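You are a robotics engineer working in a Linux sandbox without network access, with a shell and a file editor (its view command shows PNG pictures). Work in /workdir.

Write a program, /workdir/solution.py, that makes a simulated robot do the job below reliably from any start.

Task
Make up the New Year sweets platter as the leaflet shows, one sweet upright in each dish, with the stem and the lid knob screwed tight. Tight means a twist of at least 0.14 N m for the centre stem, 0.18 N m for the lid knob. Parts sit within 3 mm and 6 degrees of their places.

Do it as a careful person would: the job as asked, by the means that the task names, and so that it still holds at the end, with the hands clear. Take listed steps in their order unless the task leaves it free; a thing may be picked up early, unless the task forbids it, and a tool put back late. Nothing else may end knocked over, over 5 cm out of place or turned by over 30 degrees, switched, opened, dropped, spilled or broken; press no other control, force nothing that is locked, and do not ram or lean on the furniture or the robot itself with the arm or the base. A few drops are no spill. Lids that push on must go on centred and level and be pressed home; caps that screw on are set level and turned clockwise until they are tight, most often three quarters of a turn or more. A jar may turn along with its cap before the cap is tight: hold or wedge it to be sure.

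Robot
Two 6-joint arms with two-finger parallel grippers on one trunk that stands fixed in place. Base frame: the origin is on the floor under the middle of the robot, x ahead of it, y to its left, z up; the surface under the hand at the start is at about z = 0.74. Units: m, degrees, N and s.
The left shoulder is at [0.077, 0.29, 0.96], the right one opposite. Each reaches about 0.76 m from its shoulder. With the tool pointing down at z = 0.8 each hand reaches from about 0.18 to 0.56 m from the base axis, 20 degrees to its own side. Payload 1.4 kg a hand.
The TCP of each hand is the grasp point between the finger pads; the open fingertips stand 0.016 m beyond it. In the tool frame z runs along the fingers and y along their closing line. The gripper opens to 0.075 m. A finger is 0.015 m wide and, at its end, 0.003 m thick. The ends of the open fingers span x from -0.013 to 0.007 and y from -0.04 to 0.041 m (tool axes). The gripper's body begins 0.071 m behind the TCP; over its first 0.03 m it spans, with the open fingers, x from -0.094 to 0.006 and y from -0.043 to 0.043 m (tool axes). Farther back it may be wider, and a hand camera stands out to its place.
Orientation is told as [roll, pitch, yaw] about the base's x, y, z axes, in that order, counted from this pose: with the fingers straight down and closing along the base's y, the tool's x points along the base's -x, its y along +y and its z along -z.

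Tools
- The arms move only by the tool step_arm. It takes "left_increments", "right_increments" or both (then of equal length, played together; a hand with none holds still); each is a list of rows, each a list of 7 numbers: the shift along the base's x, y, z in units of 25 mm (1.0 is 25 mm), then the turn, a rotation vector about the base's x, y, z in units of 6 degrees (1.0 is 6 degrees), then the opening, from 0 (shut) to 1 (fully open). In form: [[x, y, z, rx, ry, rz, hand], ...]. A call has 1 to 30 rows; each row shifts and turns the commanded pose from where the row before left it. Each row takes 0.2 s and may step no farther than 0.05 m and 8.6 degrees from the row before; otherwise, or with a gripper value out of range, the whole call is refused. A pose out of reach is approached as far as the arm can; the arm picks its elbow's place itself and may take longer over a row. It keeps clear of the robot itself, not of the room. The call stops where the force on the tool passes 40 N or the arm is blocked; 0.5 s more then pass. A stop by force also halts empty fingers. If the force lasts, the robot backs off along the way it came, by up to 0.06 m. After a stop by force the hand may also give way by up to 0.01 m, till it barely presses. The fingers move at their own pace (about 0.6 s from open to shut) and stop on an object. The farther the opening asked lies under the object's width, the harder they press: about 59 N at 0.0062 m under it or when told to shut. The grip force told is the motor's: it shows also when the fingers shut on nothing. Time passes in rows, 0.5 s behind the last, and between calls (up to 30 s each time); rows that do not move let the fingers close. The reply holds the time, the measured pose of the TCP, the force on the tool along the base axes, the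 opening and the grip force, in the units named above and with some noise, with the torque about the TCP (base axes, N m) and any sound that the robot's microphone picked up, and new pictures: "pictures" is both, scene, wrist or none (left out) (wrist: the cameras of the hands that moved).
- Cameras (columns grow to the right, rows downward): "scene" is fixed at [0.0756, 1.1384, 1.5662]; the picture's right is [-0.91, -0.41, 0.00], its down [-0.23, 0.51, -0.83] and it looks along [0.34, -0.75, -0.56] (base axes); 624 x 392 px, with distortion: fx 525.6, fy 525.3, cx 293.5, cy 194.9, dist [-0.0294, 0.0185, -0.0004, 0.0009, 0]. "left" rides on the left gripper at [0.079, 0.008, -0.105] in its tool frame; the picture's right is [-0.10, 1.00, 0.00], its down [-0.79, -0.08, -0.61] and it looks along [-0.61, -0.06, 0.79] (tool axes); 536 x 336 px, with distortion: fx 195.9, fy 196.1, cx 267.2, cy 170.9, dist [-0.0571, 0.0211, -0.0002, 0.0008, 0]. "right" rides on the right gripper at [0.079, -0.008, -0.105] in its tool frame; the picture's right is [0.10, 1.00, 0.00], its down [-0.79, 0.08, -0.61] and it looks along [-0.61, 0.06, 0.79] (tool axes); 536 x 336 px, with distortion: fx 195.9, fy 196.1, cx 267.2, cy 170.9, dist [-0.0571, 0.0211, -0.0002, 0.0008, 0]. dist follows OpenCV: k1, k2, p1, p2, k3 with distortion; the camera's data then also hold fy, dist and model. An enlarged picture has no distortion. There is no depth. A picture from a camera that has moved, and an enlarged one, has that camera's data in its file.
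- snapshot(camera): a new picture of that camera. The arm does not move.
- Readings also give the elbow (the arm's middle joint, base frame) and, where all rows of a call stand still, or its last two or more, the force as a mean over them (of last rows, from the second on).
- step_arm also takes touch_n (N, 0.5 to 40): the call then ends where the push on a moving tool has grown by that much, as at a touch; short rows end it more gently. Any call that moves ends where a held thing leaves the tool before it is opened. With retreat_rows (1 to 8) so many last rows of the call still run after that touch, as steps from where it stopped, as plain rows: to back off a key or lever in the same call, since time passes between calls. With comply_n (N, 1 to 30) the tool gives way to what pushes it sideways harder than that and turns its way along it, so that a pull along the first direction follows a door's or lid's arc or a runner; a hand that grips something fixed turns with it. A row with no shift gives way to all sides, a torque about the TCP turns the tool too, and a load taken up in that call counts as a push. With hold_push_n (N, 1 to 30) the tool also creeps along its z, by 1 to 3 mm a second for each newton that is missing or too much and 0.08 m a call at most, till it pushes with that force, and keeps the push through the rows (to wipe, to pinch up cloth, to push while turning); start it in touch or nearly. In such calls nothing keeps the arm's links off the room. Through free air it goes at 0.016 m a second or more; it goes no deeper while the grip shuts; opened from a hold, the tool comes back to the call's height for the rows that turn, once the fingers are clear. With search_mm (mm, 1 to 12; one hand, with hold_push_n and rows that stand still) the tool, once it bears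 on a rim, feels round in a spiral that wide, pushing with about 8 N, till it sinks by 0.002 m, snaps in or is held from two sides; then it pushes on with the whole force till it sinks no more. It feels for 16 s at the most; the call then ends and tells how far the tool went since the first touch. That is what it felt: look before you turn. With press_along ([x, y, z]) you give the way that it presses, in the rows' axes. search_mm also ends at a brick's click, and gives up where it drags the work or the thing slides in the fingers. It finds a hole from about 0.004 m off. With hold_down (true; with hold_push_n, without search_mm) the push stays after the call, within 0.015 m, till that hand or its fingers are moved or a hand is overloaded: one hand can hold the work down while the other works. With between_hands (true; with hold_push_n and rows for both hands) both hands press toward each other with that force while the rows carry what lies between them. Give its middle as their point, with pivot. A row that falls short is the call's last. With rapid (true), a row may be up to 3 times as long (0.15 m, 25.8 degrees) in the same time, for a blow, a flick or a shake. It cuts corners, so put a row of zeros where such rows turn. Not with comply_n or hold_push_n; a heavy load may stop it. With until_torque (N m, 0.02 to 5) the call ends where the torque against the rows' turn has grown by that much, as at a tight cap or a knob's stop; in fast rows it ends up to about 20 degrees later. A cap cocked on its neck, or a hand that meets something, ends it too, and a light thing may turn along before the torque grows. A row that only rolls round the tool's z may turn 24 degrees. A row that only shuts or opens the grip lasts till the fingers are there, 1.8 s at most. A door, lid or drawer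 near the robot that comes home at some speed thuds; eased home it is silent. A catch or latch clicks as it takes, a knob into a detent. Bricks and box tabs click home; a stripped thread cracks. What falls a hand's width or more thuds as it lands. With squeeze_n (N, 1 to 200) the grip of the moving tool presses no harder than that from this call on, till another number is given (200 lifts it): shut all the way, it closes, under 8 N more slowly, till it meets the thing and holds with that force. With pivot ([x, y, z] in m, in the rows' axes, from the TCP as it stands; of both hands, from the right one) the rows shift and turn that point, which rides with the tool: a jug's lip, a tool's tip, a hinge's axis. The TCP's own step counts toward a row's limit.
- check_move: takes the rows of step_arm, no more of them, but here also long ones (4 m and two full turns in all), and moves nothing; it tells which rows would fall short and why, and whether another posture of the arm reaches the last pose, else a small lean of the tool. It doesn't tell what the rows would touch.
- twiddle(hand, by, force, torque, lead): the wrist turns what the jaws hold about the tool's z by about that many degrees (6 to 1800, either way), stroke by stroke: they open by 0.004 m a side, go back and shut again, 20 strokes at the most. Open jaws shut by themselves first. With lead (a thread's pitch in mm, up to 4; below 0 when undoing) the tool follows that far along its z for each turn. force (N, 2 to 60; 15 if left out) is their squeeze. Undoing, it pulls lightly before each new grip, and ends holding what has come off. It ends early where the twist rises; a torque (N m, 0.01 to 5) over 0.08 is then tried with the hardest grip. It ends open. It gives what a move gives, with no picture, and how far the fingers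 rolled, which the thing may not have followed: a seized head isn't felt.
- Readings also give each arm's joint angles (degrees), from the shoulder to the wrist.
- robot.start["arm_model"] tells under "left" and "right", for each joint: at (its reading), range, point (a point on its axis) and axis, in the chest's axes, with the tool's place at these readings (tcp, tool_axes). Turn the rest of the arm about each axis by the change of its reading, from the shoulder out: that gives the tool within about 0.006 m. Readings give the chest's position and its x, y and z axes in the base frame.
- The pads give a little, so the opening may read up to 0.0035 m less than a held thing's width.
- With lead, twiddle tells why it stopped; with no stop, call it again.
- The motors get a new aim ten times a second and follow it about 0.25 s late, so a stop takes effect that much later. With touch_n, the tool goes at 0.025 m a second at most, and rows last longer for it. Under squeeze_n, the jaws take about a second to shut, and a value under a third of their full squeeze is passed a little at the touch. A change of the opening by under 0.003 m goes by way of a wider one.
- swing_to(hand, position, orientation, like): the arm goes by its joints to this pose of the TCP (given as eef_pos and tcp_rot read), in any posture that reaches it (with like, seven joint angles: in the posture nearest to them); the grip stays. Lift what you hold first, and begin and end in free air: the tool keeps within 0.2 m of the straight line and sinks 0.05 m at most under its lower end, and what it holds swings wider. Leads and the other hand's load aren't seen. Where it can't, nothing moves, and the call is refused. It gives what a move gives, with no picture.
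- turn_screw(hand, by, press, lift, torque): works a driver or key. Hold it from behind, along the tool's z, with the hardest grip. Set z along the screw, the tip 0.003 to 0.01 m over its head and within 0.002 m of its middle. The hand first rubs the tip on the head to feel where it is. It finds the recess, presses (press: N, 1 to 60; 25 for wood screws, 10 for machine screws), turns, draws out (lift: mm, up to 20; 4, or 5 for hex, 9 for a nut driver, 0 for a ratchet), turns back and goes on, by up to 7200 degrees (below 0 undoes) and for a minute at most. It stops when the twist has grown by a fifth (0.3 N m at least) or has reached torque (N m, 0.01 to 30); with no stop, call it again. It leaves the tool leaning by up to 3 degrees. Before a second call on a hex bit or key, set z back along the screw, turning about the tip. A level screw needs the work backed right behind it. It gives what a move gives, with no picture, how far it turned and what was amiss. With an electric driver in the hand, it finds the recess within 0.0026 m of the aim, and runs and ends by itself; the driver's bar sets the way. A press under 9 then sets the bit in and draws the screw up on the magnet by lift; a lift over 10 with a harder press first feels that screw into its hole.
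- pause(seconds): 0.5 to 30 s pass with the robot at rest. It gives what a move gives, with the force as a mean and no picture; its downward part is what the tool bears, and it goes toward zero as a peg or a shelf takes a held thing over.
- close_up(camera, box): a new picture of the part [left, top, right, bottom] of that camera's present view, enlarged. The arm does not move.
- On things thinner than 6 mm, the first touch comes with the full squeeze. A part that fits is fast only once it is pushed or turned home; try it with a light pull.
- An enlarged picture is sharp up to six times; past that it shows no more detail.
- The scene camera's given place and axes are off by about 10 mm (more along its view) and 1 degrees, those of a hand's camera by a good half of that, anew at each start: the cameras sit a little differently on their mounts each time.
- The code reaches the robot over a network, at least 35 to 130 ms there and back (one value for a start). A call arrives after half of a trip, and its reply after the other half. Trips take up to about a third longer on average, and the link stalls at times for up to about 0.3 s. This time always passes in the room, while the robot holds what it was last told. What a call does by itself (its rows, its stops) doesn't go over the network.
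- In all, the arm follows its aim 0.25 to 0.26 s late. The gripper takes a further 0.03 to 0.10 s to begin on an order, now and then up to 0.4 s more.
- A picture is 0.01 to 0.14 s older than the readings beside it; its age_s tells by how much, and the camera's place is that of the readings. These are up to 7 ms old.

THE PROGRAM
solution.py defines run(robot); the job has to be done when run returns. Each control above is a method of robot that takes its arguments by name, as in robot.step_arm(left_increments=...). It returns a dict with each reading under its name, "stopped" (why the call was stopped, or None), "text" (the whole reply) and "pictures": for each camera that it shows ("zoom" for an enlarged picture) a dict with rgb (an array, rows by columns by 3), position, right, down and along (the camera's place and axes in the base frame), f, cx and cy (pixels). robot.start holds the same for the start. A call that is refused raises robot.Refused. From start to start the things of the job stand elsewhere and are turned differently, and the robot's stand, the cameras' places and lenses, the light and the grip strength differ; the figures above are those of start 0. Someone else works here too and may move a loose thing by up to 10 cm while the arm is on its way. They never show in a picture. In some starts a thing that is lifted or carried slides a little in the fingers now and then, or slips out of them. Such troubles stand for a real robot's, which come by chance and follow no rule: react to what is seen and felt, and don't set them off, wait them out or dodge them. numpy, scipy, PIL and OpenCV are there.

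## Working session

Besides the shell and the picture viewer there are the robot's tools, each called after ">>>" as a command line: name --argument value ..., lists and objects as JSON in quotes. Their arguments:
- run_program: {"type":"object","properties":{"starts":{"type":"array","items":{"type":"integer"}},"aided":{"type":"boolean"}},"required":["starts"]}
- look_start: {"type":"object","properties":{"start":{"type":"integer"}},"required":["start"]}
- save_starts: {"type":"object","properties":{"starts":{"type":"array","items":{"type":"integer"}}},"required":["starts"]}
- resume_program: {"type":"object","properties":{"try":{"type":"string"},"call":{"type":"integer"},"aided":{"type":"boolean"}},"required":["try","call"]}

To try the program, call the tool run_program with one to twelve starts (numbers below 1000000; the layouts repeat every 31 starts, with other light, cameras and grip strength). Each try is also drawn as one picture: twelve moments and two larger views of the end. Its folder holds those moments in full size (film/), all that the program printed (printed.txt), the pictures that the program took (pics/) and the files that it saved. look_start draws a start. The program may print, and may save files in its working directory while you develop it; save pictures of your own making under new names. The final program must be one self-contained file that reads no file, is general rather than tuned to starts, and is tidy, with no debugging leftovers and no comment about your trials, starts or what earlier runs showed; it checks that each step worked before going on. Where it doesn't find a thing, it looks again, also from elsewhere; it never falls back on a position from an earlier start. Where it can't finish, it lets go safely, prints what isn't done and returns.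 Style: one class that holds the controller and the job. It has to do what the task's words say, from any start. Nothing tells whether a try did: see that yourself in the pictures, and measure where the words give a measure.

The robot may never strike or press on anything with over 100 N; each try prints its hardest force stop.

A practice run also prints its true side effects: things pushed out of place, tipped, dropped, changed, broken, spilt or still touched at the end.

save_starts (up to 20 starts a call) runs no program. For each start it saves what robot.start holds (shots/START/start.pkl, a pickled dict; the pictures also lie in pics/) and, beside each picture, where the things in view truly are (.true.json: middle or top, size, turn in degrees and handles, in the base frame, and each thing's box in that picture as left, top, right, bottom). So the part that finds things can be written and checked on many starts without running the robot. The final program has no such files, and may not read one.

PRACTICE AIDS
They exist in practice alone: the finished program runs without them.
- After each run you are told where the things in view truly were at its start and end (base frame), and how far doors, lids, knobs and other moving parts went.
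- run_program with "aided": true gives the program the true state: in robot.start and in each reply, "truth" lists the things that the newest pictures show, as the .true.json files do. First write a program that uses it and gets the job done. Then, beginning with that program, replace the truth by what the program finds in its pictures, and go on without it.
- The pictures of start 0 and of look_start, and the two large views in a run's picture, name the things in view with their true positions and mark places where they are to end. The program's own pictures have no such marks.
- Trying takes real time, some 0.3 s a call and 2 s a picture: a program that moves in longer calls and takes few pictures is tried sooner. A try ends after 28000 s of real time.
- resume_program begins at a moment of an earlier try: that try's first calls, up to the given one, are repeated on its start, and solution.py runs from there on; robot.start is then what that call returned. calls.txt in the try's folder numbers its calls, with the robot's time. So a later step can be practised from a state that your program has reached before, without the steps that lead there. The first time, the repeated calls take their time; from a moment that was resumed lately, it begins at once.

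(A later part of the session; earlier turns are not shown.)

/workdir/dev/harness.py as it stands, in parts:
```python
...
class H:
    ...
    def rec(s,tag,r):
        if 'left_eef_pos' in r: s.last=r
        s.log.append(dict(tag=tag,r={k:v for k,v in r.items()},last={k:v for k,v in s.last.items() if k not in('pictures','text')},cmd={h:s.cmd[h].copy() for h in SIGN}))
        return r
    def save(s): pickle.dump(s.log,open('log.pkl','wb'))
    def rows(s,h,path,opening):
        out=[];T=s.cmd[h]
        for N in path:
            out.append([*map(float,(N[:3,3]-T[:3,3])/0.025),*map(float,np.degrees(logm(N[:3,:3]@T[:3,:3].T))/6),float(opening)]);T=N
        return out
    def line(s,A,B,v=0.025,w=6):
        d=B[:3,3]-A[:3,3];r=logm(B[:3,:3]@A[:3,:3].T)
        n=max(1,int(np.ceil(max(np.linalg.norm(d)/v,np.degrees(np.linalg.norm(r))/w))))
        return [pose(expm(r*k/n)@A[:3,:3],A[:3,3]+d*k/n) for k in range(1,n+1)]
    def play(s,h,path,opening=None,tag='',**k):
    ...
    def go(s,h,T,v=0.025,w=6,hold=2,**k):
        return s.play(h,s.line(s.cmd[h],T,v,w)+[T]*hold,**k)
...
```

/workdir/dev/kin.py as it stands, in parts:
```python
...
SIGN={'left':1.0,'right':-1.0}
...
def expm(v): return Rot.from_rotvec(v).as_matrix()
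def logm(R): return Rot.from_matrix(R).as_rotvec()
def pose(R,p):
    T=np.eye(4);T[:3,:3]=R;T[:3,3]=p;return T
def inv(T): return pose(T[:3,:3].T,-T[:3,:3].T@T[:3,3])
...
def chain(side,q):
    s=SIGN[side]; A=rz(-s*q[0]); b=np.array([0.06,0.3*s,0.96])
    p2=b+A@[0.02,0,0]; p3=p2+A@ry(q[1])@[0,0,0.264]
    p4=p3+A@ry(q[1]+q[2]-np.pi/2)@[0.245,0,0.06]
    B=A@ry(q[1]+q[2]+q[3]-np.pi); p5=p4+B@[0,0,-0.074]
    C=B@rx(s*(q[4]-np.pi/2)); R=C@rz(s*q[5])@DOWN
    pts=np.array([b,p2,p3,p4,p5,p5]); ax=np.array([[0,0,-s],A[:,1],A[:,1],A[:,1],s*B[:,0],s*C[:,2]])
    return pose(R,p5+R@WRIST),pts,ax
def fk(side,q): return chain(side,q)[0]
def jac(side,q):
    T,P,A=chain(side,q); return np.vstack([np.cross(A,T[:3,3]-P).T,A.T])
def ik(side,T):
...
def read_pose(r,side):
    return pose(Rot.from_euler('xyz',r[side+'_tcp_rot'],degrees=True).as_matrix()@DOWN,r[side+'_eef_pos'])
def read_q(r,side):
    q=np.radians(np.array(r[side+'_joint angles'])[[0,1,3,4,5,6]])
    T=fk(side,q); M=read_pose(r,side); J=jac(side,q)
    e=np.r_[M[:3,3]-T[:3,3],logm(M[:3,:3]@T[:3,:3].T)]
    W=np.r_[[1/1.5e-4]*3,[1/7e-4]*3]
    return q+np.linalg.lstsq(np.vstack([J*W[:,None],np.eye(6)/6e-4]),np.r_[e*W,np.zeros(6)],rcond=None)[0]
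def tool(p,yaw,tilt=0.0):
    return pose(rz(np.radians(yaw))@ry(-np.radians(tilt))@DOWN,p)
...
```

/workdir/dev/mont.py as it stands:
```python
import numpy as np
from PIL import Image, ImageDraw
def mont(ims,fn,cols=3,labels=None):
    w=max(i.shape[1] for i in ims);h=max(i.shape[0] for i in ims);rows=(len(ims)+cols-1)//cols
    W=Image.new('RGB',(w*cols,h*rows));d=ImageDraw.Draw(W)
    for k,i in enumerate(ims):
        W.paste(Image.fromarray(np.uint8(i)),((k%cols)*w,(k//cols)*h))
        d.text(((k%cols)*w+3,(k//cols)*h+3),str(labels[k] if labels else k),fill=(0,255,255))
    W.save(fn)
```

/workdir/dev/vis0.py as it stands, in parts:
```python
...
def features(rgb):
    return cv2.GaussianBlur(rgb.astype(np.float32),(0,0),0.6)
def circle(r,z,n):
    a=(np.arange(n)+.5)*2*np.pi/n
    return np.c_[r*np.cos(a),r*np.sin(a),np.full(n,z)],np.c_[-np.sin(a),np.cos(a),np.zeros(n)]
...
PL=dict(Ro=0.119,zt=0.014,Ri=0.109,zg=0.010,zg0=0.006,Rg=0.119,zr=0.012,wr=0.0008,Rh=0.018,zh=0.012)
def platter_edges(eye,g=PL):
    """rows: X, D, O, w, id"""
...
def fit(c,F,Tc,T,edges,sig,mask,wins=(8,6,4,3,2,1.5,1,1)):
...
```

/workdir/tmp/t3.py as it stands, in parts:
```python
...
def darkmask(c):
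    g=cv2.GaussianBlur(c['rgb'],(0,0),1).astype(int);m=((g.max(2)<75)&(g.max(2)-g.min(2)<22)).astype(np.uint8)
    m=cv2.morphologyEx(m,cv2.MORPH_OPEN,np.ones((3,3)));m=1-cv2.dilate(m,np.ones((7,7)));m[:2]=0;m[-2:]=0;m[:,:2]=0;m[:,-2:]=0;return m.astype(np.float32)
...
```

View /workdir/tmp/a.png

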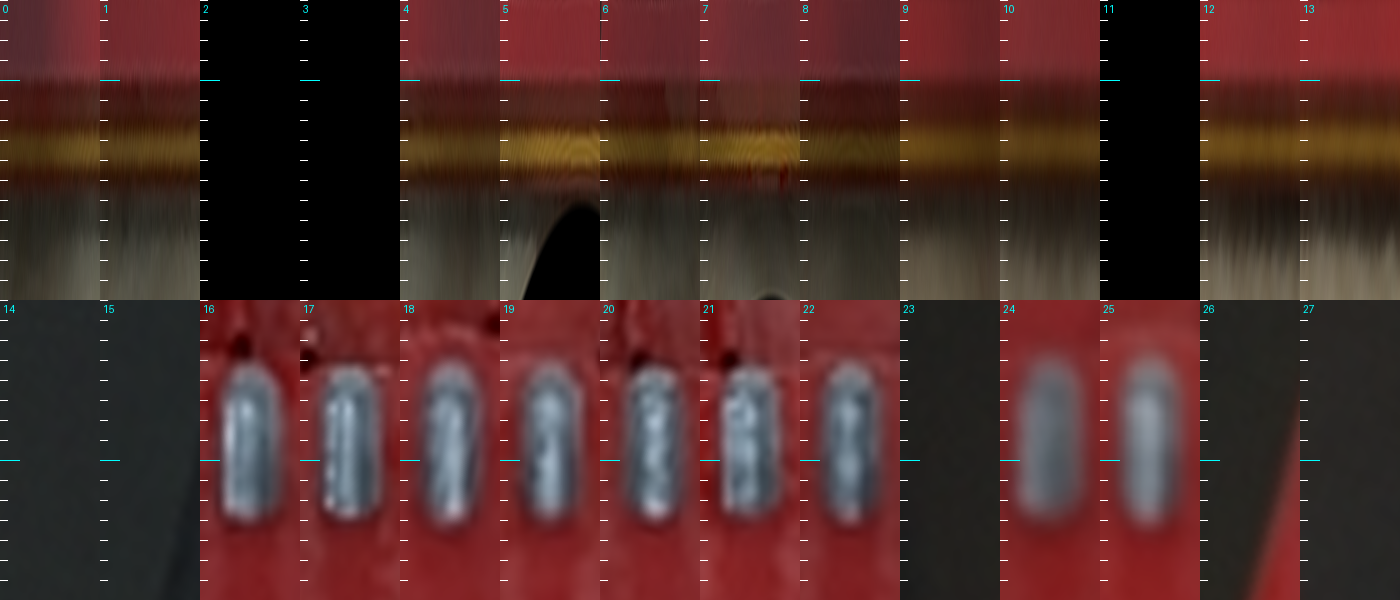

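```bash
cd /workdir; cat > tmp/t6.py <<'EOF'
import sys;sys.path.insert(0,'dev');sys.path.insert(0,'tmp')
from vis0 import *
from t3 import darkmask
D=pickle.load(open('tmp/D.pkl','rb'))
PL.update(zt=0.015,Ri=0.111,zg=0.015,zr=0.0134,wr=-0.0005,Rh=0.020,zh=0.0107)
def pe(eye):
    E=platter_edges(eye,PL);E[E[:,12]==1,9:12]=[1,-.2,-.2];return E
out=[]
for d in D:
    Tc=d['Tc'];R=[]
    for c in (d['c'],d['zoom']):
        T,o=fit(c,features(c['rgb']),Tc,d['T'],pe,[.02]*3+[.1]*3,darkmask(c),wins=(4,3,2,1.5,1,1));R.append((T,o))
    out.append(dict(st=d['st'],h=d['h'],q=d['q'],Tc=Tc,P=d['P'],T=R[0][0],H=R[0][1]['H'],T2=R[1][0],H2=R[1][1]['H'],Q=R[0][1]['q'],cmd=d['cmd'],r=d['r']))
pickle.dump(out,open('tmp/D2.pkl','wb'))
E=np.array([np.r_[(o['T2'][:3,3]-o['T'][:3,3])*1e3,np.degrees(logm(o['T2'][:3,:3]@o['T'][:3,:3].T))] for o in out])
print(np.median(E,0),np.median(abs(E),0))
print(np.median([np.sqrt(np.diag(np.linalg.inv(o['H'])))*np.r_[[1e3]*3,[57]*3] for o in out],0))
EOF
python3 tmp/t6.py
cat > tmp/t7.py <<'EOF'
import sys;sys.path.insert(0,'dev');sys.path.insert(0,'tmp')
from vis0 import *
D=pickle.load(open('tmp/D2.pkl','rb'))
def grav(h,q):
    T,P,A=chain(h,q);R=T[:3,:3]
    pts=[(1,(P[1]+P[2])/2,1.4),(2,(P[2]+P[3])/2,1.0),(3,(P[3]+P[4])/2,0.45),(4,P[4],0.4),(5,P[4]+R@[0,0,0.06],0.7)]
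    return np.array([sum(A[j]@np.cross(c-P[j],[0,0,-9.81*m]) for k,c,m in pts if k>=j) for j in range(6)])
for st in (0,3,5):
  for h in SIGN:
    S=[d for d in D if d['st']==st and d['h']==h and d['Q']>0.7]
    for d in S:
        d['g']=grav(h,d['q']);d['lag']=ik(h,d['cmd'])-d['q'];d['M']=inv(fk(h,d['q']))@d['Tc'];d['L']=np.linalg.cholesky(d['H']).T
    def res(x,mode,raw=False):
        o=[]
        for d in S:
            q=d['q']+x[:6]
            if 'g' in mode: q=q+x[12:18]*(d['g']-np.mean([e['g'] for e in S],0))
            if 'l' in mode: q=q+x[18:24]*np.tanh(d['lag']/0.003)
            if 's' in mode: q=q+x[24:30]*np.tanh(d['g']/0.02)
            Ct=fk(h,q)@d['M']@pose(expm(x[9:12]),x[6:9])
            Tp=d['Tc']@inv(Ct)@d['P']
            e=np.r_[Tp[:3,3]-d['T'][:3,3],logm(Tp[:3,:3]@d['T'][:3,:3].T)]
            o.append(e if raw else e/np.r_[[.0005]*3,[.003]*3])
        if raw: return np.array(o)*np.r_[[1e3]*3,[57.3]*3]
        return np.r_[np.concatenate(o),x[:6]/.1,x[6:9]/.01,x[9:12]/.02,x[12:18]/.03,x[18:]/.02]
    for mode in ('','g','gl','gls'):
        r=least_squares(res,np.zeros(30),args=(mode,),x_scale=.01,loss='soft_l1');x=r.x
        print(st,h,mode,len(S),'rms',res(x,mode,True).std(0).round(2))
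        if mode in('g','gls'): print('     off',np.degrees(x[:6]).round(1),'cam',(x[6:9]*1e3).round(1),np.degrees(x[9:12]).round(1),'g',np.degrees(x[13:17]).round(2),'l',np.degrees(x[18:24]).round(2),'s',np.degrees(x[27:30]).round(2))
EOF
time python3 tmp/t7.py
```

```text
[-0.1919  0.1554  0.7647  0.0266  0.0694  0.0358] [0.2872 0.203  0.7647 0.0897 0.0745 0.0617]
[0.2083 0.1257 0.1934 0.102  0.108  0.1175]
0 left  22 rms [1.76 1.48 2.14 0.25 0.14 0.22]
0 left g 22 rms [1.46 1.38 1.3  0.23 0.18 0.2 ]
     off [ 1.   2.  -2.1  1.9  3.8 -1.9] cam [2.9 3.9 4.4] [-0.5  0.6  0.4] g [-0.11  0.13  0.5  -0.15] l [0. 0. 0. 0. 0. 0.] s [0. 0. 0.]
0 left gl 22 rms [1.4  0.95 0.83 0.2  0.18 0.18]
0 left gls 22 rms [1.36 0.93 0.78 0.19 0.2  0.18]
     off [ 0.8  1.8 -2.1  2.   3.8 -1.9] cam [2.3 3.7 5. ] [-0.6  0.6  0.4] g [-0.05  0.28  0.21 -1.58] l [-0.21 -0.14 -0.04 -0.06 -0.13 -0.04] s [0.09 0.19 0.  ]
0 right  22 rms [0.87 1.33 1.29 0.17 0.2  0.2 ]
0 right g 22 rms [0.94 1.27 1.03 0.14 0.16 0.2 ]
     off [ 0.4 -0.6  1.4 -1.2  1.3 -1.3] cam [ 4.5 -0.7  9.3] [-0.4 -0.4 -0.3] g [ 0.06 -0.04  0.77  0.41] l [0. 0. 0. 0. 0. 0.] s [0. 0. 0.]
0 right gl 22 rms [0.72 0.8  0.74 0.13 0.16 0.15]
0 right gls 22 rms [0.61 0.75 0.8  0.12 0.14 0.14]
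     off [ 0.4 -0.3  1.  -1.2  1.4 -1.2] cam [ 4.6 -0.7  7.8] [-0.4 -0.3 -0.4] g [ 0.08 -0.23  0.43  0.12] l [-0.16 -0.08 -0.02 -0.03 -0.02 -0.  ] s [0.13 0.08 0.  ]
3 left  22 rms [1.48 1.66 1.91 0.2  0.2  0.19]
3 left g 22 rms [1.09 1.63 1.   0.24 0.16 0.17]
     off [-0.3  1.7 -2.3  3.2  0.9 -6. ] cam [ 2.8 -0.9  4.4] [0.3 0.  0.1] g [-0.09  0.22  0.97 -1.21] l [0. 0. 0. 0. 0. 0.] s [0. 0. 0.]
3 left gl 22 rms [0.53 1.27 0.48 0.2  0.16 0.13]
3 left gls 22 rms [0.56 1.2  0.49 0.17 0.16 0.13]
     off [-0.4  2.  -2.1  2.7  0.9 -6. ] cam [2.9 1.2 1.8] [ 0.2 -0.   0. ] g [-0.07  0.36  0.19  0.16] l [-0.26 -0.13 -0.02 -0.06 -0.1  -0.08] s [ 0.07 -0.1   0.  ]
3 right  22 rms [0.94 1.04 0.79 0.18 0.16 0.14]
3 right g 22 rms [0.77 0.91 0.52 0.14 0.11 0.14]
     off [-0.8  0.2 -0.1  0.9 -1.   1.9] cam [ 4.3 -3.9  3.7] [ 0.1 -0.3 -0.3] g [-0.01 -0.11  0.99  1.05] l [0. 0. 0. 0. 0. 0.] s [0. 0. 0.]
3 right gl 22 rms [0.6  0.78 0.4  0.12 0.09 0.11]
3 right gls 22 rms [0.59 0.75 0.39 0.12 0.09 0.11]
     off [-0.8  0.4 -0.2  0.9 -1.   1.9] cam [ 4.1 -4.2  3.1] [ 0.  -0.3 -0.2] g [ 0.01 -0.05  0.74  0.68] l [-0.16 -0.06 -0.   -0.03 -0.06 -0.04] s [0.06 0.03 0.  ]
5 left  22 rms [2.17 2.75 3.08 0.3  0.18 0.21]
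5 left g 22 rms [1.37 1.93 0.81 0.39 0.37 0.21]
     off [ 1.2 -3.8  5.8 -7.2 -0.8  1.1] cam [  1.2  -0.6 -10.1] [0.5 0.7 0.3] g [ 0.28 -0.28  0.06  1.99] l [0. 0. 0. 0. 0. 0.] s [0. 0. 0.]
5 left gl 22 rms [1.38 1.85 0.89 0.35 0.36 0.21]
5 left gls 22 rms [1.36 1.84 0.89 0.35 0.36 0.21]
     off [ 1.3 -3.6  5.5 -7.2 -0.8  1.1] cam [  1.5  -0.5 -10.2] [0.6 0.7 0.4] g [ 0.3  -0.38  0.28  1.62] l [-0.09 -0.08 -0.04  0.04 -0.06  0.1 ] s [ 0.03 -0.04  0.  ]
5 right  22 rms [0.9  1.6  1.85 0.11 0.2  0.19]
5 right g 22 rms [1.02 1.53 1.31 0.13 0.19 0.19]
     off [-1.   1.5 -0.7  1.9 -0.3 -2.4] cam [-0.9  1.8  5.1] [0.5 0.2 0.2] g [-0.07  0.27  0.5  -0.39] l [0. 0. 0. 0. 0. 0.] s [0. 0. 0.]
5 right gl 22 rms [0.77 1.23 1.07 0.14 0.18 0.16]
5 right gls 22 rms [0.8  1.19 0.93 0.13 0.17 0.16]
     off [-1.   1.7 -0.9  1.5 -0.3 -2.4] cam [-1.5  1.5  3.5] [0.6 0.2 0.2] g [-0.03  0.24  0.13 -0.44] l [-0.2  -0.05  0.1   0.08 -0.02 -0.05] s [ 0.23 -0.09  0.  ]
real	1m4.166s
user	1m3.664s
sys	0m0.085s
```

```bash
cd /workdir
cat > dev/exp3.py <<'EOF'
def run(robot):
    s=H(robot)
    s.go('right',tool([0.25,-0.38,0.96],0))
    h='left'
    for T in (tool([0.55,0.1,0.86],-20,25),tool([0.35,0.3,0.86],0,0)):
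        s.go(h,T,hold=6,tag='at')
        q0=ik(h,T)
        for amp,n in ((3,6),):
            seq=list(np.linspace(0,amp,n+1)[1:])+list(np.linspace(amp,-amp,2*n+1)[1:])+list(np.linspace(-amp,0,n+1)[1:])
            for a in seq:
                s.play(h,[fk(h,q0+np.radians(a)*np.array([.5,1,-1,1,1,1]))]*2,tag='hys')
        for a in (3,-3):
            s.play(h,[fk(h,q0+np.radians(a)*np.array([.5,1,-1,1,1,1]))],tag='step')
            for i in range(5): s.rec('creep',robot.pause(seconds=0.5*(i+1)))
        # slow vertical moves
        s.go(h,T,hold=3,tag='at')
        for dz in (-.01,-.02,-.03,-.04,-.03,-.02,-.01,0):
            X=T.copy();X[2,3]+=dz; s.go(h,X,v=0.004,hold=0,tag='vert')
    s.save()
EOF
cat dev/kin.py dev/harness.py dev/exp3.py > solution.py
```

```text
(no output)
```

>>> run_program --starts '[0,5]'

```text
start 0: the program crashed; ended at 102 s after 79 calls; force stops 0; side effects: none; picture: runs/006_start0/film.png
truly, at the start (base frame, m): round platter middle [0.552, 0.022, 0.752], turned -90.0 degrees; cream petal dish middle [0.397, 0.224, 0.752], turned -10.0 degrees; jelly cup middle [0.394, 0.09, 0.756], turned -176.0 degrees; green petal dish middle [0.388, 0.342, 0.752], turned 10.0 degrees; chocolate ingot middle [0.438, -0.137, 0.755], turned 2.0 degrees; cream petal dish middle [0.522, 0.235, 0.752], turned 85.0 degrees; jelly cup middle [0.366, -0.064, 0.756], turned -170.0 degrees; green petal dish middle [0.514, 0.495, 0.752], turned -90.0 degrees; chocolate ingot middle [0.366, -0.405, 0.755], turned 99.0 degrees; cream petal dish middle [0.643, 0.217, 0.752], turned 102.0 degrees; jelly cup middle [0.38, -0.201, 0.756], turned 128.0 degrees; green petal dish middle [0.723, 0.384, 0.752], turned 88.0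 degrees; chocolate ingot middle [0.399, -0.292, 0.755], turned 160.0 degrees; platter lid middle [0.634, -0.367, 0.766], turned -165.0 degrees; centre stem middle [0.63, -0.159, 0.774], turned -93.0 degrees; lid knob middle [0.394, -0.468, 0.753], turned -107.0 degrees
truly, at the end (base frame, m): round platter middle [0.552, 0.022, 0.752], turned -90.0 degrees; cream petal dish middle [0.397, 0.224, 0.752], turned -10.0 degrees; jelly cup middle [0.394, 0.09, 0.756], turned -176.0 degrees; green petal dish middle [0.388, 0.342, 0.752], turned 10.0 degrees; chocolate ingot middle [0.438, -0.137, 0.755], turned 2.0 degrees; cream petal dish middle [0.522, 0.235, 0.752], turned 85.0 degrees; jelly cup middle [0.366, -0.064, 0.756], turned -170.0 degrees; green petal dish middle [0.514, 0.495, 0.752], turned -90.0 degrees; chocolate ingot middle [0.366, -0.405, 0.755], turned 99.0 degrees; cream petal dish middle [0.643, 0.217, 0.752], turned 102.0 degrees; jelly cup middle [0.38, -0.201, 0.756], turned 128.0 degrees; green petal dish middle [0.723, 0.384, 0.752], turned 88.0 degrees; chocolate ingot middle [0.399, -0.292, 0.755], turned 160.0 degrees; platter lid middle [0.634, -0.367, 0.766], turned -165.0 degrees; lid knob middle [0.394, -0.468, 0.753], turned -107.0 degrees
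Traceback (most recent call last):
  File "solution.py", line 104, in run
    s.play(h,[fk(h,q0+np.radians(a)*np.array([.5,1,-1,1,1,1]))],tag='step')
    ~~~~~~^^^^^^^^^^^^^^^^^^^^^^^^^^^^^^^^^^^^^^^^^^^^^^^^^^^^^^^^^^^^^^^^^
  File "solution.py", line 80, in play
    r=s.robot.step_arm(**{h+'_increments':s.rows(h,part,s.open[h])},**k)
Refused: row 1 steps farther than a row can; nothing moved

start 5: the program crashed; ended at 102 s after 79 calls; force stops 0; side effects: none; picture: runs/006_start5/film.png
truly, at the start (base frame, m): round platter middle [0.501, 0.067, 0.752], turned -90.0 degrees; cream petal dish middle [0.335, 0.28, 0.752], turned 101.0 degrees; jelly cup middle [0.318, 0.116, 0.756], turned 159.0 degrees; green petal dish middle [0.351, 0.469, 0.752], turned -68.0 degrees; chocolate ingot middle [0.481, -0.097, 0.755], turned -169.0 degrees; cream petal dish middle [0.452, 0.282, 0.752], turned 79.0 degrees; jelly cup middle [0.36, -0.111, 0.756], turned -100.0 degrees; green petal dish middle [0.504, 0.51, 0.752], turned -81.0 degrees; chocolate ingot middle [0.286, -0.1, 0.755], turned 127.0 degrees; cream petal dish middle [0.584, 0.265, 0.752], turned 83.0 degrees; jelly cup middle [0.314, -0.182, 0.756], turned -94.0 degrees; green petal dish middle [0.632, 0.406, 0.752], turned -60.0 degrees; chocolate ingot middle [0.342, -0.289, 0.755], turned 99.0 degrees; platter lid middle [0.513, -0.28, 0.766], turned -92.0 degrees; centre stem middle [0.586, -0.095, 0.774], turned 48.0 degrees; lid knob middle [0.325, -0.373, 0.753], turned 156.0 degrees
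truly, at the end (base frame, m): round platter middle [0.501, 0.067, 0.752], turned -90.0 degrees; cream petal dish middle [0.335, 0.28, 0.752], turned 101.0 degrees; jelly cup middle [0.318, 0.116, 0.756], turned 159.0 degrees; green petal dish middle [0.351, 0.469, 0.752], turned -68.0 degrees; chocolate ingot middle [0.481, -0.097, 0.755], turned -169.0 degrees; cream petal dish middle [0.452, 0.282, 0.752], turned 79.0 degrees; jelly cup middle [0.36, -0.111, 0.756], turned -100.0 degrees; green petal dish middle [0.504, 0.51, 0.752], turned -81.0 degrees; chocolate ingot middle [0.286, -0.1, 0.755], turned 127.0 degrees; cream petal dish middle [0.584, 0.265, 0.752], turned 83.0 degrees; jelly cup middle [0.314, -0.182, 0.756], turned -94.0 degrees; green petal dish middle [0.632, 0.406, 0.752], turned -60.0 degrees; chocolate ingot middle [0.342, -0.289, 0.755], turned 99.0 degrees; platter lid middle [0.513, -0.28, 0.766], turned -92.0 degrees; lid knob middle [0.325, -0.373, 0.753], turned 156.0 degrees
Traceback (most recent call last):
  File "solution.py", line 104, in run
    s.play(h,[fk(h,q0+np.radians(a)*np.array([.5,1,-1,1,1,1]))],tag='step')
    ~~~~~~^^^^^^^^^^^^^^^^^^^^^^^^^^^^^^^^^^^^^^^^^^^^^^^^^^^^^^^^^^^^^^^^^
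  File "solution.py", line 80, in play
    r=s.robot.step_arm(**{h+'_increments':s.rows(h,part,s.open[h])},**k)
Refused: row 1 steps farther than a row can; nothing moved
```

```bash
cd /workdir; cat > tmp/t8.py <<'EOF'
import sys;sys.path.insert(0,'dev')
from vis0 import *
np.set_printoptions(precision=2)
import glob
for k,f in enumerate(sorted(glob.glob('runs/006*/log.pkl'))):
  L=pickle.load(open(f,'rb'));h='left';print(f)
  n=0
  for e in L[2:]:
    q=read_q(e['r'],h);qc=ik(h,e['cmd'][h])
    if e['tag']=='at': q0=qc;n+=1
    if k==0 and n<=2 or (e['tag'] in('step','at') ): print(e['tag'].ljust(5),np.degrees(qc-q0)[1].round(1),'lag',np.degrees(qc-q),'F',e['r']['left_ft_force'],(read_pose(e['r'],h)[:3,3]-e['cmd'][h][:3,3])*1e3 if e['tag']=='vert' else '')
EOF
python3 tmp/t8.py
```

```text
(no output)
```

```bash
cd /workdir; cat >> dev/harness.py <<'EOF'
def run(robot):
    s=H(robot)
    try: main(s,robot)
    finally: s.save()
EOF
cat > dev/exp3.py <<'EOF'
def main(s,robot):
    s.go('right',tool([0.25,-0.38,0.96],0))
    h='left'
    for T in (tool([0.55,0.1,0.86],-20,25),):
        s.go(h,T,hold=6,tag='at')
        q0=ik(h,T)
        for amp,n in ((3,6),):
            seq=list(np.linspace(0,amp,n+1)[1:])+list(np.linspace(amp,-amp,2*n+1)[1:])+list(np.linspace(-amp,0,n+1)[1:])
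            for a in seq:
                s.play(h,[fk(h,q0+np.radians(a)*np.array([.5,1,-1,1,1,1]))]*2,tag='hys')
        for a in (3,0):
            s.play(h,[fk(h,q0+np.radians(a)*np.array([.5,1,-1,1,1,1]))],tag='step')
            for i in range(4): s.rec('creep',robot.pause(seconds=0.5*(i+1)))
        s.go(h,T,hold=3,tag='at')
        for dz in (-.01,-.02,-.03,-.04,-.03,-.02,-.01,0):
            X=T.copy();X[2,3]+=dz; s.go(h,X,v=0.004,hold=0,tag='vert')
EOF
cat dev/kin.py dev/harness.py dev/exp3.py > solution.py
```

```text
(no output)
```

>>> run_program --starts '[5]' --aided true

```text
start 5: the program ran to its end; ended at 57 s after 45 calls; force stops 0; side effects: none; picture: runs/007_start5/film.png
truly, at the start (base frame, m): round platter middle [0.501, 0.067, 0.752], turned -90.0 degrees; cream petal dish middle [0.335, 0.28, 0.752], turned 101.0 degrees; jelly cup middle [0.318, 0.116, 0.756], turned 159.0 degrees; green petal dish middle [0.351, 0.469, 0.752], turned -68.0 degrees; chocolate ingot middle [0.481, -0.097, 0.755], turned -169.0 degrees; cream petal dish middle [0.452, 0.282, 0.752], turned 79.0 degrees; jelly cup middle [0.36, -0.111, 0.756], turned -100.0 degrees; green petal dish middle [0.504, 0.51, 0.752], turned -81.0 degrees; chocolate ingot middle [0.286, -0.1, 0.755], turned 127.0 degrees; cream petal dish middle [0.584, 0.265, 0.752], turned 83.0 degrees; jelly cup middle [0.314, -0.182, 0.756], turned -94.0 degrees; green petal dish middle [0.632, 0.406, 0.752], turned -60.0 degrees; chocolate ingot middle [0.342, -0.289, 0.755], turned 99.0 degrees; platter lid middle [0.513, -0.28, 0.766], turned -92.0 degrees; centre stem middle [0.586, -0.095, 0.774], turned 48.0 degrees; lid knob middle [0.325, -0.373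, 0.753], turned 156.0 degrees
truly, at the end (base frame, m): round platter middle [0.501, 0.067, 0.752], turned -90.0 degrees; cream petal dish middle [0.335, 0.28, 0.752], turned 101.0 degrees; jelly cup middle [0.318, 0.116, 0.756], turned 159.0 degrees; green petal dish middle [0.351, 0.469, 0.752], turned -68.0 degrees; chocolate ingot middle [0.481, -0.097, 0.755], turned -169.0 degrees; cream petal dish middle [0.452, 0.282, 0.752], turned 79.0 degrees; jelly cup middle [0.36, -0.111, 0.756], turned -100.0 degrees; green petal dish middle [0.504, 0.51, 0.752], turned -81.0 degrees; chocolate ingot middle [0.286, -0.1, 0.755], turned 127.0 degrees; cream petal dish middle [0.584, 0.265, 0.752], turned 83.0 degrees; jelly cup middle [0.314, -0.182, 0.756], turned -94.0 degrees; green petal dish middle [0.632, 0.406, 0.752], turned -60.0 degrees; chocolate ingot middle [0.342, -0.289, 0.755], turned 99.0 degrees; platter lid middle [0.513, -0.28, 0.766], turned -92.0 degrees; lid knob middle [0.325, -0.373, 0.753], turned 156.0 degrees; leaflet middle [0.744, 0.06, 0.873], turned -90.0 degrees
```

```bash
cd /workdir; sed -i 's/006/007/' tmp/t8.py; python3 tmp/t8.py
```

```text
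runs/007_start5/log.pkl
at    0.0 lag [-0.36  1.63 -1.18 -0.89 -0.31 -0.69] F [-7.8, 2.0, -0.4] 
hys   0.5 lag [-0.12  1.38 -1.03 -0.47  0.1  -0.19] F [-7.8, 2.2, -1.4] 
hys   1.0 lag [ 0.05  1.17 -0.45 -0.08  0.47  0.22] F [-7.9, 3.1, -1.5] 
hys   1.5 lag [ 0.17  1.33 -0.89  0.4   0.97  0.42] F [-7.7, 3.3, -0.9] 
hys   2.0 lag [ 0.32  1.48 -1.24  0.8   0.61  0.62] F [-7.0, 3.6, -1.1] 
hys   2.5 lag [ 0.47  1.49 -1.38  0.97  0.67  0.59] F [-7.4, 3.7, -1.6] 
hys   3.0 lag [ 0.45  1.38 -0.96  0.8   0.86  0.81] F [-7.3, 4.0, 0.0] 
hys   2.5 lag [ 0.2   0.98 -0.65  0.41  0.4   0.32] F [-3.5, 2.3, 0.0] 
hys   2.0 lag [ 0.02  0.59 -0.35  0.   -0.09 -0.16] F [0.0, 0.1, 0.7] 
hys   1.5 lag [-0.03  0.09  0.16 -0.48 -0.42 -0.6 ] F [0.6, -0.2, -0.5] 
hys   1.0 lag [-0.24 -0.42  0.66 -0.97 -0.54 -0.7 ] F [2.5, -1.9, -0.1] 
hys   0.5 lag [-0.47 -0.91  1.15 -1.4  -0.83 -0.67] F [2.6, -2.9, 0.4] 
hys   -0.0 lag [-0.34 -1.29  0.85 -0.91 -0.7  -0.49] F [6.1, -2.4, 0.7] 
hys   -0.5 lag [-0.52 -1.64  0.32 -0.51 -0.81 -0.87] F [7.6, -3.6, -0.2] 
hys   -1.0 lag [-0.45 -1.74  0.63 -0.7  -0.82 -0.69] F [7.7, -3.0, -0.6] 
hys   -1.5 lag [-0.59 -2.2   1.08 -1.17 -0.94 -1.08] F [5.1, -2.8, -0.1] 
hys   -2.0 lag [-0.43 -1.82  0.87 -0.89 -0.8  -0.87] F [7.0, -3.9, -0.5] 
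hys   -2.5 lag [-0.44 -1.94  0.83 -1.02 -0.7  -0.78] F [7.8, -4.2, 0.3] 
hys   -3.0 lag [-0.47 -2.03  0.95 -1.1  -0.72 -0.69] F [6.2, -2.1, -1.5] 
hys   -2.5 lag [-0.21 -1.49  0.39 -0.57 -0.12 -0.19] F [5.6, -2.6, -0.5] 
hys   -2.0 lag [-0.06 -1.03 -0.07 -0.1   0.28  0.26] F [4.5, -1.4, -0.8] 
hys   -1.5 lag [ 0.06 -0.59 -0.43  0.32  0.69  0.42] F [1.0, 1.5, -0.7] 
hys   -1.0 lag [ 0.24 -0.11 -0.83  0.73  1.01  0.6 ] F [-2.3, 1.5, -1.5] 
hys   -0.5 lag [ 0.47  0.36 -1.26  1.21  0.98  0.71] F [-2.9, 2.9, -0.7] 
hys   -0.0 lag [ 0.36  0.74 -0.78  0.79  0.8   0.52] F [-5.9, 2.7, -1.6] 
step  3.0 lag [ 0.45  1.26 -0.95  1.41  1.48  1.21] F [-7.4, 3.5, -1.1] 
creep 3.0 lag [ 0.21  1.   -0.93  0.93  0.76  0.45] F [-6.4, 4.5, -1.5] 
creep 3.0 lag [ 0.21  0.97 -0.86  0.9   0.76  0.45] F [-7.3, 3.6, -0.9] 
creep 3.0 lag [ 0.2   0.98 -0.85  0.91  0.76  0.44] F [-7.3, 3.4, -1.1] 
creep 3.0 lag [ 0.17  0.95 -0.78  0.89  0.7   0.43] F [-6.2, 3.3, -0.4] 
step  -0.0 lag [-0.72 -1.81  1.64 -1.31 -1.19 -1.16] F [6.6, -3.7, 0.2] 
creep -0.0 lag [-0.44 -1.77  1.55 -1.18 -0.71 -0.59] F [6.0, -3.2, 0.3] 
creep -0.0 lag [-0.43 -1.76  1.54 -1.19 -0.71 -0.59] F [6.6, -2.7, 0.5] 
creep -0.0 lag [-0.4  -1.73  1.45 -1.11 -0.7  -0.58] F [6.0, -3.0, -0.2] 
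creep -0.0 lag [-0.37 -1.72  1.43 -1.12 -0.71 -0.61] F [6.2, -2.4, 0.4] 
at    0.0 lag [-0.37 -1.72  1.42 -1.13 -0.71 -0.61] F [6.6, -3.4, -0.3] 
vert  0.5 lag [-0.36 -1.06  1.   -1.24 -0.71 -0.6 ] F [5.8, -1.9, 0.5] [-2.7 -0.8 -5.2]
vert  1.0 lag [-0.37 -0.44  1.51 -1.4  -0.69 -0.6 ] F [3.6, -2.8, 1.2] [ 0.1 -2.1  2.6]
vert  1.6 lag [-0.37  0.23  1.52 -1.61 -0.7  -0.59] F [1.7, -1.5, 2.2] [ 0.7 -2.3  8.4]
vert  2.3 lag [-0.37  1.05  0.9  -1.39 -0.71 -0.59] F [1.4, -1.0, 1.8] [ 0.6 -2.2 12.7]
vert  1.6 lag [-0.36  0.31 -0.07  0.58 -0.71 -0.58] F [-1.7, -0.1, -0.3] [ 1.9 -2.7  3. ]
vert  1.0 lag [-0.36 -0.43 -0.88  0.82 -0.73 -0.59] F [-3.8, 0.8, -1.1] [-2.6 -0.7 -7.7]
vert  0.5 lag [-0.33 -1.1  -0.63  0.77 -0.72 -0.59] F [-2.8, 1.0, -2.0] [ -2.6  -0.4 -12.4]
vert  0.0 lag [-0.3  -1.65 -0.87  0.9  -0.68 -0.48] F [-1.4, 0.7, -1.8] [ -3.8   0.3 -18.4]
```

```bash
cd /workdir; cat > dev/exp4.py <<'EOF'
def main(s,robot):
    rng=np.random.default_rng(2)
    W=np.radians([0.45,1.6,1.0,1.0,0.8,0.7])
    TT={'left':tool([0.52,0.22,0.88],-10,22),'right':tool([0.40,-0.3,0.86],0,0)}
    for h in SIGN: s.go(h,TT[h],hold=3,tag='at')
    Q0={h:ik(h,TT[h]) for h in SIGN}
    def both(paths,tag,info):
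        a={h+'_increments':s.rows(h,paths[h],1) for h in SIGN}
        before={h:read_q(s.last,h) for h in SIGN}
        r=robot.step_arm(**a)
        for h in SIGN: s.cmd[h]=paths[h][-1]
        s.rec(tag,r); s.log[-1]['info']=info; s.log[-1]['before']=before
    for n in (1,2):
        for k in range(30):
            P={};I={}
            for h in SIGN:
                q=read_q(s.last,h); a=rng.uniform(0.9,2.2 if n==1 else 1.9,6)*np.sign(Q0[h]-q+rng.normal(size=6)*0.01)
                I[h]=a; P[h]=[fk(h,q+a*W/2)]*(k==0)+[fk(h,q+a*W)]*n+[fk(h,q)]
                if max(abs(np.degrees(logm(P[h][0][:3,:3]@s.cmd[h][:3,:3].T))))>8: print('big')
            try: both(P,'pulse%d'%n,I)
            except robot.Refused as e: print(e)
    for name,A in (('d1',[1.6,-1.6,1.5,-1.4,1.3,-1.2,1.1,-1,0.8,0]),('d2',[1.4,1.4,-1.3,-1.3,1.2,1.2,-1.1,-1.1,1,1,-.9,-.9,0])):
        for k in range(8):
            P={};I={}
            for h in SIGN:
                t=Q0[h]+rng.uniform(-1,1,6)*0.008; I[h]=t; P[h]=[fk(h,t+a*W*[1,1,-1,-1,1,1]) for a in A]
            try: both(P,name,I)
            except robot.Refused as e: print(e)
EOF
cat dev/kin.py dev/harness.py dev/exp4.py > solution.py
```

```text
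(no output)
```

>>> run_program --starts '[5,8]' --aided true

```text
start 5: the program ran to its end; ended at 118 s after 78 calls; force stops 0; side effects: none; picture: runs/008_start5/film.png
truly, at the start (base frame, m): round platter middle [0.501, 0.067, 0.752], turned -90.0 degrees; cream petal dish middle [0.335, 0.28, 0.752], turned 101.0 degrees; jelly cup middle [0.318, 0.116, 0.756], turned 159.0 degrees; green petal dish middle [0.351, 0.469, 0.752], turned -68.0 degrees; chocolate ingot middle [0.481, -0.097, 0.755], turned -169.0 degrees; cream petal dish middle [0.452, 0.282, 0.752], turned 79.0 degrees; jelly cup middle [0.36, -0.111, 0.756], turned -100.0 degrees; green petal dish middle [0.504, 0.51, 0.752], turned -81.0 degrees; chocolate ingot middle [0.286, -0.1, 0.755], turned 127.0 degrees; cream petal dish middle [0.584, 0.265, 0.752], turned 83.0 degrees; jelly cup middle [0.314, -0.182, 0.756], turned -94.0 degrees; green petal dish middle [0.632, 0.406, 0.752], turned -60.0 degrees; chocolate ingot middle [0.342, -0.289, 0.755], turned 99.0 degrees; platter lid middle [0.513, -0.28, 0.766], turned -92.0 degrees; centre stem middle [0.586, -0.095, 0.774], turned 48.0 degrees; lid knob middle [0.325, -0.373, 0.753], turned 156.0 degrees
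truly, at the end (base frame, m): round platter middle [0.501, 0.067, 0.752], turned -90.0 degrees; cream petal dish middle [0.335, 0.28, 0.752], turned 101.0 degrees; jelly cup middle [0.318, 0.116, 0.756], turned 159.0 degrees; green petal dish middle [0.351, 0.469, 0.752], turned -68.0 degrees; chocolate ingot middle [0.481, -0.097, 0.755], turned -169.0 degrees; cream petal dish middle [0.452, 0.282, 0.752], turned 79.0 degrees; jelly cup middle [0.36, -0.111, 0.756], turned -100.0 degrees; green petal dish middle [0.504, 0.51, 0.752], turned -81.0 degrees; chocolate ingot middle [0.286, -0.1, 0.755], turned 127.0 degrees; cream petal dish middle [0.584, 0.265, 0.752], turned 83.0 degrees; jelly cup middle [0.314, -0.182, 0.756], turned -94.0 degrees; green petal dish middle [0.632, 0.406, 0.752], turned -60.0 degrees; chocolate ingot middle [0.342, -0.289, 0.755], turned 99.0 degrees; platter lid middle [0.513, -0.28, 0.766], turned -92.0 degrees; centre stem middle [0.586, -0.095, 0.774], turned 48.0 degrees; lid knob middle [0.325, -0.373, 0.753], turned 156.0 degrees

start 8: the program ran to its end; ended at 117 s after 78 calls; force stops 0; side effects: none; picture: runs/008_start8/film.png
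truly, at the start (base frame, m): round platter middle [0.555, 0.06, 0.752], turned -90.0 degrees; cream petal dish middle [0.404, 0.273, 0.752], turned -28.0 degrees; jelly cup middle [0.381, 0.156, 0.756], turned 19.0 degrees; green petal dish middle [0.39, 0.416, 0.752], turned -92.0 degrees; chocolate ingot middle [0.376, 0.079, 0.755], turned -130.0 degrees; cream petal dish middle [0.538, 0.283, 0.752], turned 85.0 degrees; jelly cup middle [0.368, -0.049, 0.756], turned 22.0 degrees; green petal dish middle [0.518, 0.426, 0.752], turned 129.0 degrees; chocolate ingot middle [0.584, -0.115, 0.755], turned 172.0 degrees; cream petal dish middle [0.654, 0.343, 0.752], turned -179.0 degrees; jelly cup middle [0.39, -0.462, 0.756], turned 60.0 degrees; green petal dish middle [0.695, 0.505, 0.752], turned -38.0 degrees; chocolate ingot middle [0.357, -0.371, 0.755], turned 58.0 degrees; platter lid middle [0.605, -0.345, 0.766], turned -133.0 degrees; centre stem middle [0.662, -0.117, 0.774], turned -110.0 degrees; lid knob middle [0.441, -0.13, 0.753], turned 46.0 degrees
truly, at the end (base frame, m): round platter middle [0.555, 0.06, 0.752], turned -90.0 degrees; cream petal dish middle [0.404, 0.273, 0.752], turned -28.0 degrees; jelly cup middle [0.381, 0.156, 0.756], turned 19.0 degrees; green petal dish middle [0.39, 0.416, 0.752], turned -92.0 degrees; chocolate ingot middle [0.376, 0.079, 0.755], turned -130.0 degrees; cream petal dish middle [0.538, 0.283, 0.752], turned 85.0 degrees; jelly cup middle [0.368, -0.049, 0.756], turned 22.0 degrees; green petal dish middle [0.518, 0.426, 0.752], turned 129.0 degrees; chocolate ingot middle [0.584, -0.115, 0.755], turned 172.0 degrees; cream petal dish middle [0.654, 0.343, 0.752], turned -179.0 degrees;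 jelly cup middle [0.39, -0.462, 0.756], turned 60.0 degrees; green petal dish middle [0.695, 0.505, 0.752], turned -38.0 degrees; chocolate ingot middle [0.357, -0.371, 0.755], turned 58.0 degrees; platter lid middle [0.605, -0.345, 0.766], turned -133.0 degrees; lid knob middle [0.441, -0.13, 0.753], turned 46.0 degrees; leaflet middle [0.794, 0.06, 0.873], turned -90.0 degrees
big
row 1 steps farther than a row can; nothing moved
```

```bash
cd /workdir; cat > dev/plot.py <<'EOF'
import numpy as np,cv2
def panel(series,xr,yr,title='',w=300,h=240,line=False):
    im=np.full((h,w,3),255,np.uint8);cols=[(200,0,0),(0,0,220),(0,150,0),(200,0,200),(0,160,160),(120,120,0),(0,0,0),(255,128,0)]
    X=lambda x:int((x-xr[0])/(xr[1]-xr[0])*(w-1));Y=lambda y:int((h-1)-(y-yr[0])/(yr[1]-yr[0])*(h-1))
    for r,f,v in((xr,X,1),(yr,Y,0)):
        st=10**np.floor(np.log10((r[1]-r[0])/2.5));st*=2 if (r[1]-r[0])/st>12 else 1
        for t in np.arange(np.ceil(r[0]/st),r[1]/st)*st:
            c=(120,)*3 if abs(t)<1e-9 else (220,)*3
            cv2.line(im,*(((f(t),0),(f(t),h)) if v else ((0,f(t)),(w,f(t)))),c,1)
            cv2.putText(im,'%g'%round(t,6),(f(t),h-3) if v else (1,f(t)),0,0.3,(0,0,0))
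    for k,(x,y) in enumerate(series):
        p=[(X(a),Y(b)) for a,b in zip(x,y)]
        for q in p: cv2.circle(im,q,2,cols[k%8],-1)
        if line: cv2.polylines(im,[np.int32(p)],False,cols[k%8],1)
    cv2.putText(im,title,(30,12),0,0.45,(0,0,0));cv2.rectangle(im,(0,0),(w-1,h-1),(0,0,0));return im
EOF
cat > tmp/t9.py <<'EOF'
import sys;sys.path.insert(0,'dev')
from vis0 import *
from plot import *;from mont import *
np.set_printoptions(precision=2)
import glob
W=np.radians([0.45,1.6,1.0,1.0,0.8,0.7])
Ls=[pickle.load(open(f,'rb')) for f in sorted(glob.glob('runs/008*/log.pkl'))]
ims=[]
for tag in('pulse1','pulse2'):
  for j in range(6):
    S=[]
    for L in Ls:
      for h in SIGN:
        E=[e for e in L if e['tag']==tag]
        S.append(([e['info'][h][j] for e in E],[np.degrees(read_q(e['r'],h)-e['before'][h])[j] for e in E]))
    ims.append(panel(S,(-2.3,2.3),(-1.5,1.5),f'{tag} j{j+1}'))
mont(ims,'tmp/a.png',6,labels=['']*12)
for tag in('d1','d2'):
  for L in Ls:
    for h in SIGN:
        E=np.array([np.degrees(read_q(e['r'],h)-e['info'][h]) for e in L if e['tag']==tag])
        if len(E): print(tag,h,len(E),E.mean(0),E.std(0))
# stiffness
for L in Ls:
  for h in SIGN:
    A=[];B=[]
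    for e in L[1:]:
        q=read_q(e['r'],h);A.append(ik(h,e['cmd'][h])-q);B.append(jac(h,q).T@np.r_[e['r'][h+'_ft_force'],e['r'][h+'_ft_torque']])
    A=np.array(A);B=np.array(B);print([np.polyfit(A[:,j],B[:,j],1).round(2) for j in range(6)])
EOF
python3 tmp/t9.py | sed 's/array//g'; cat runs/008*/printed.txt | sort | uniq -c
```

```text
d1 left 8 [0.16 0.39 0.2  0.18 0.13 0.23] [0.13 0.27 0.25 0.27 0.2  0.16]
d1 right 8 [ 0.06  0.55 -0.33 -0.1   0.08 -0.02] [0.08 0.26 0.4  0.14 0.13 0.19]
d1 left 8 [-0.11 -0.04  0.34 -0.01 -0.08 -0.09] [0.12 0.24 0.25 0.2  0.21 0.16]
d1 right 8 [ 0.17  0.63  0.07 -0.11  0.06  0.17] [0.08 0.19 0.24 0.19 0.16 0.21]
d2 left 8 [ 0.08  0.29 -0.06  0.3  -0.03  0.19] [0.08 0.19 0.32 0.22 0.1  0.09]
d2 right 8 [-0.01  0.39 -0.09  0.23 -0.01 -0.02] [0.16 0.18 0.38 0.16 0.06 0.24]
d2 left 8 [-0.08  0.06  0.23  0.15 -0.14 -0.18] [0.06 0.1  0.23 0.18 0.04 0.08]
d2 right 8 [ 0.05  0.37  0.07  0.03 -0.01  0.17] [0.1  0.16 0.23 0.12 0.07 0.05]
[([-13.33,  -0.04]), ([-18.46,   0.16]), ([-39.7 ,   0.23]), ([-25.19,   0.11]), ([-1.81,  0.01]), ([-4.18, -0.02])]
[([-23.25,  -0.05]), ([-2.04,  0.09]), ([-56.53,   0.16]), ([-2.55,  0.07]), ([-4.16,  0.02]), ([-3.56, -0.  ])]
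[([-6.11, -0.02]), ([ 5.28, -0.06]), ([-71.8 ,  -0.28]), ([-13.68,  -0.12]), ([0.61, 0.01]), ([-2.65,  0.01])]
[([-6.83, -0.  ]), ([-2.93,  0.03]), ([-58.26,   0.01]), ([-21.27,  -0.  ]), ([ 1.16, -0.  ]), ([-3.85, -0.  ])]
      1 big
      1 row 1 steps farther than a row can; nothing moved
```

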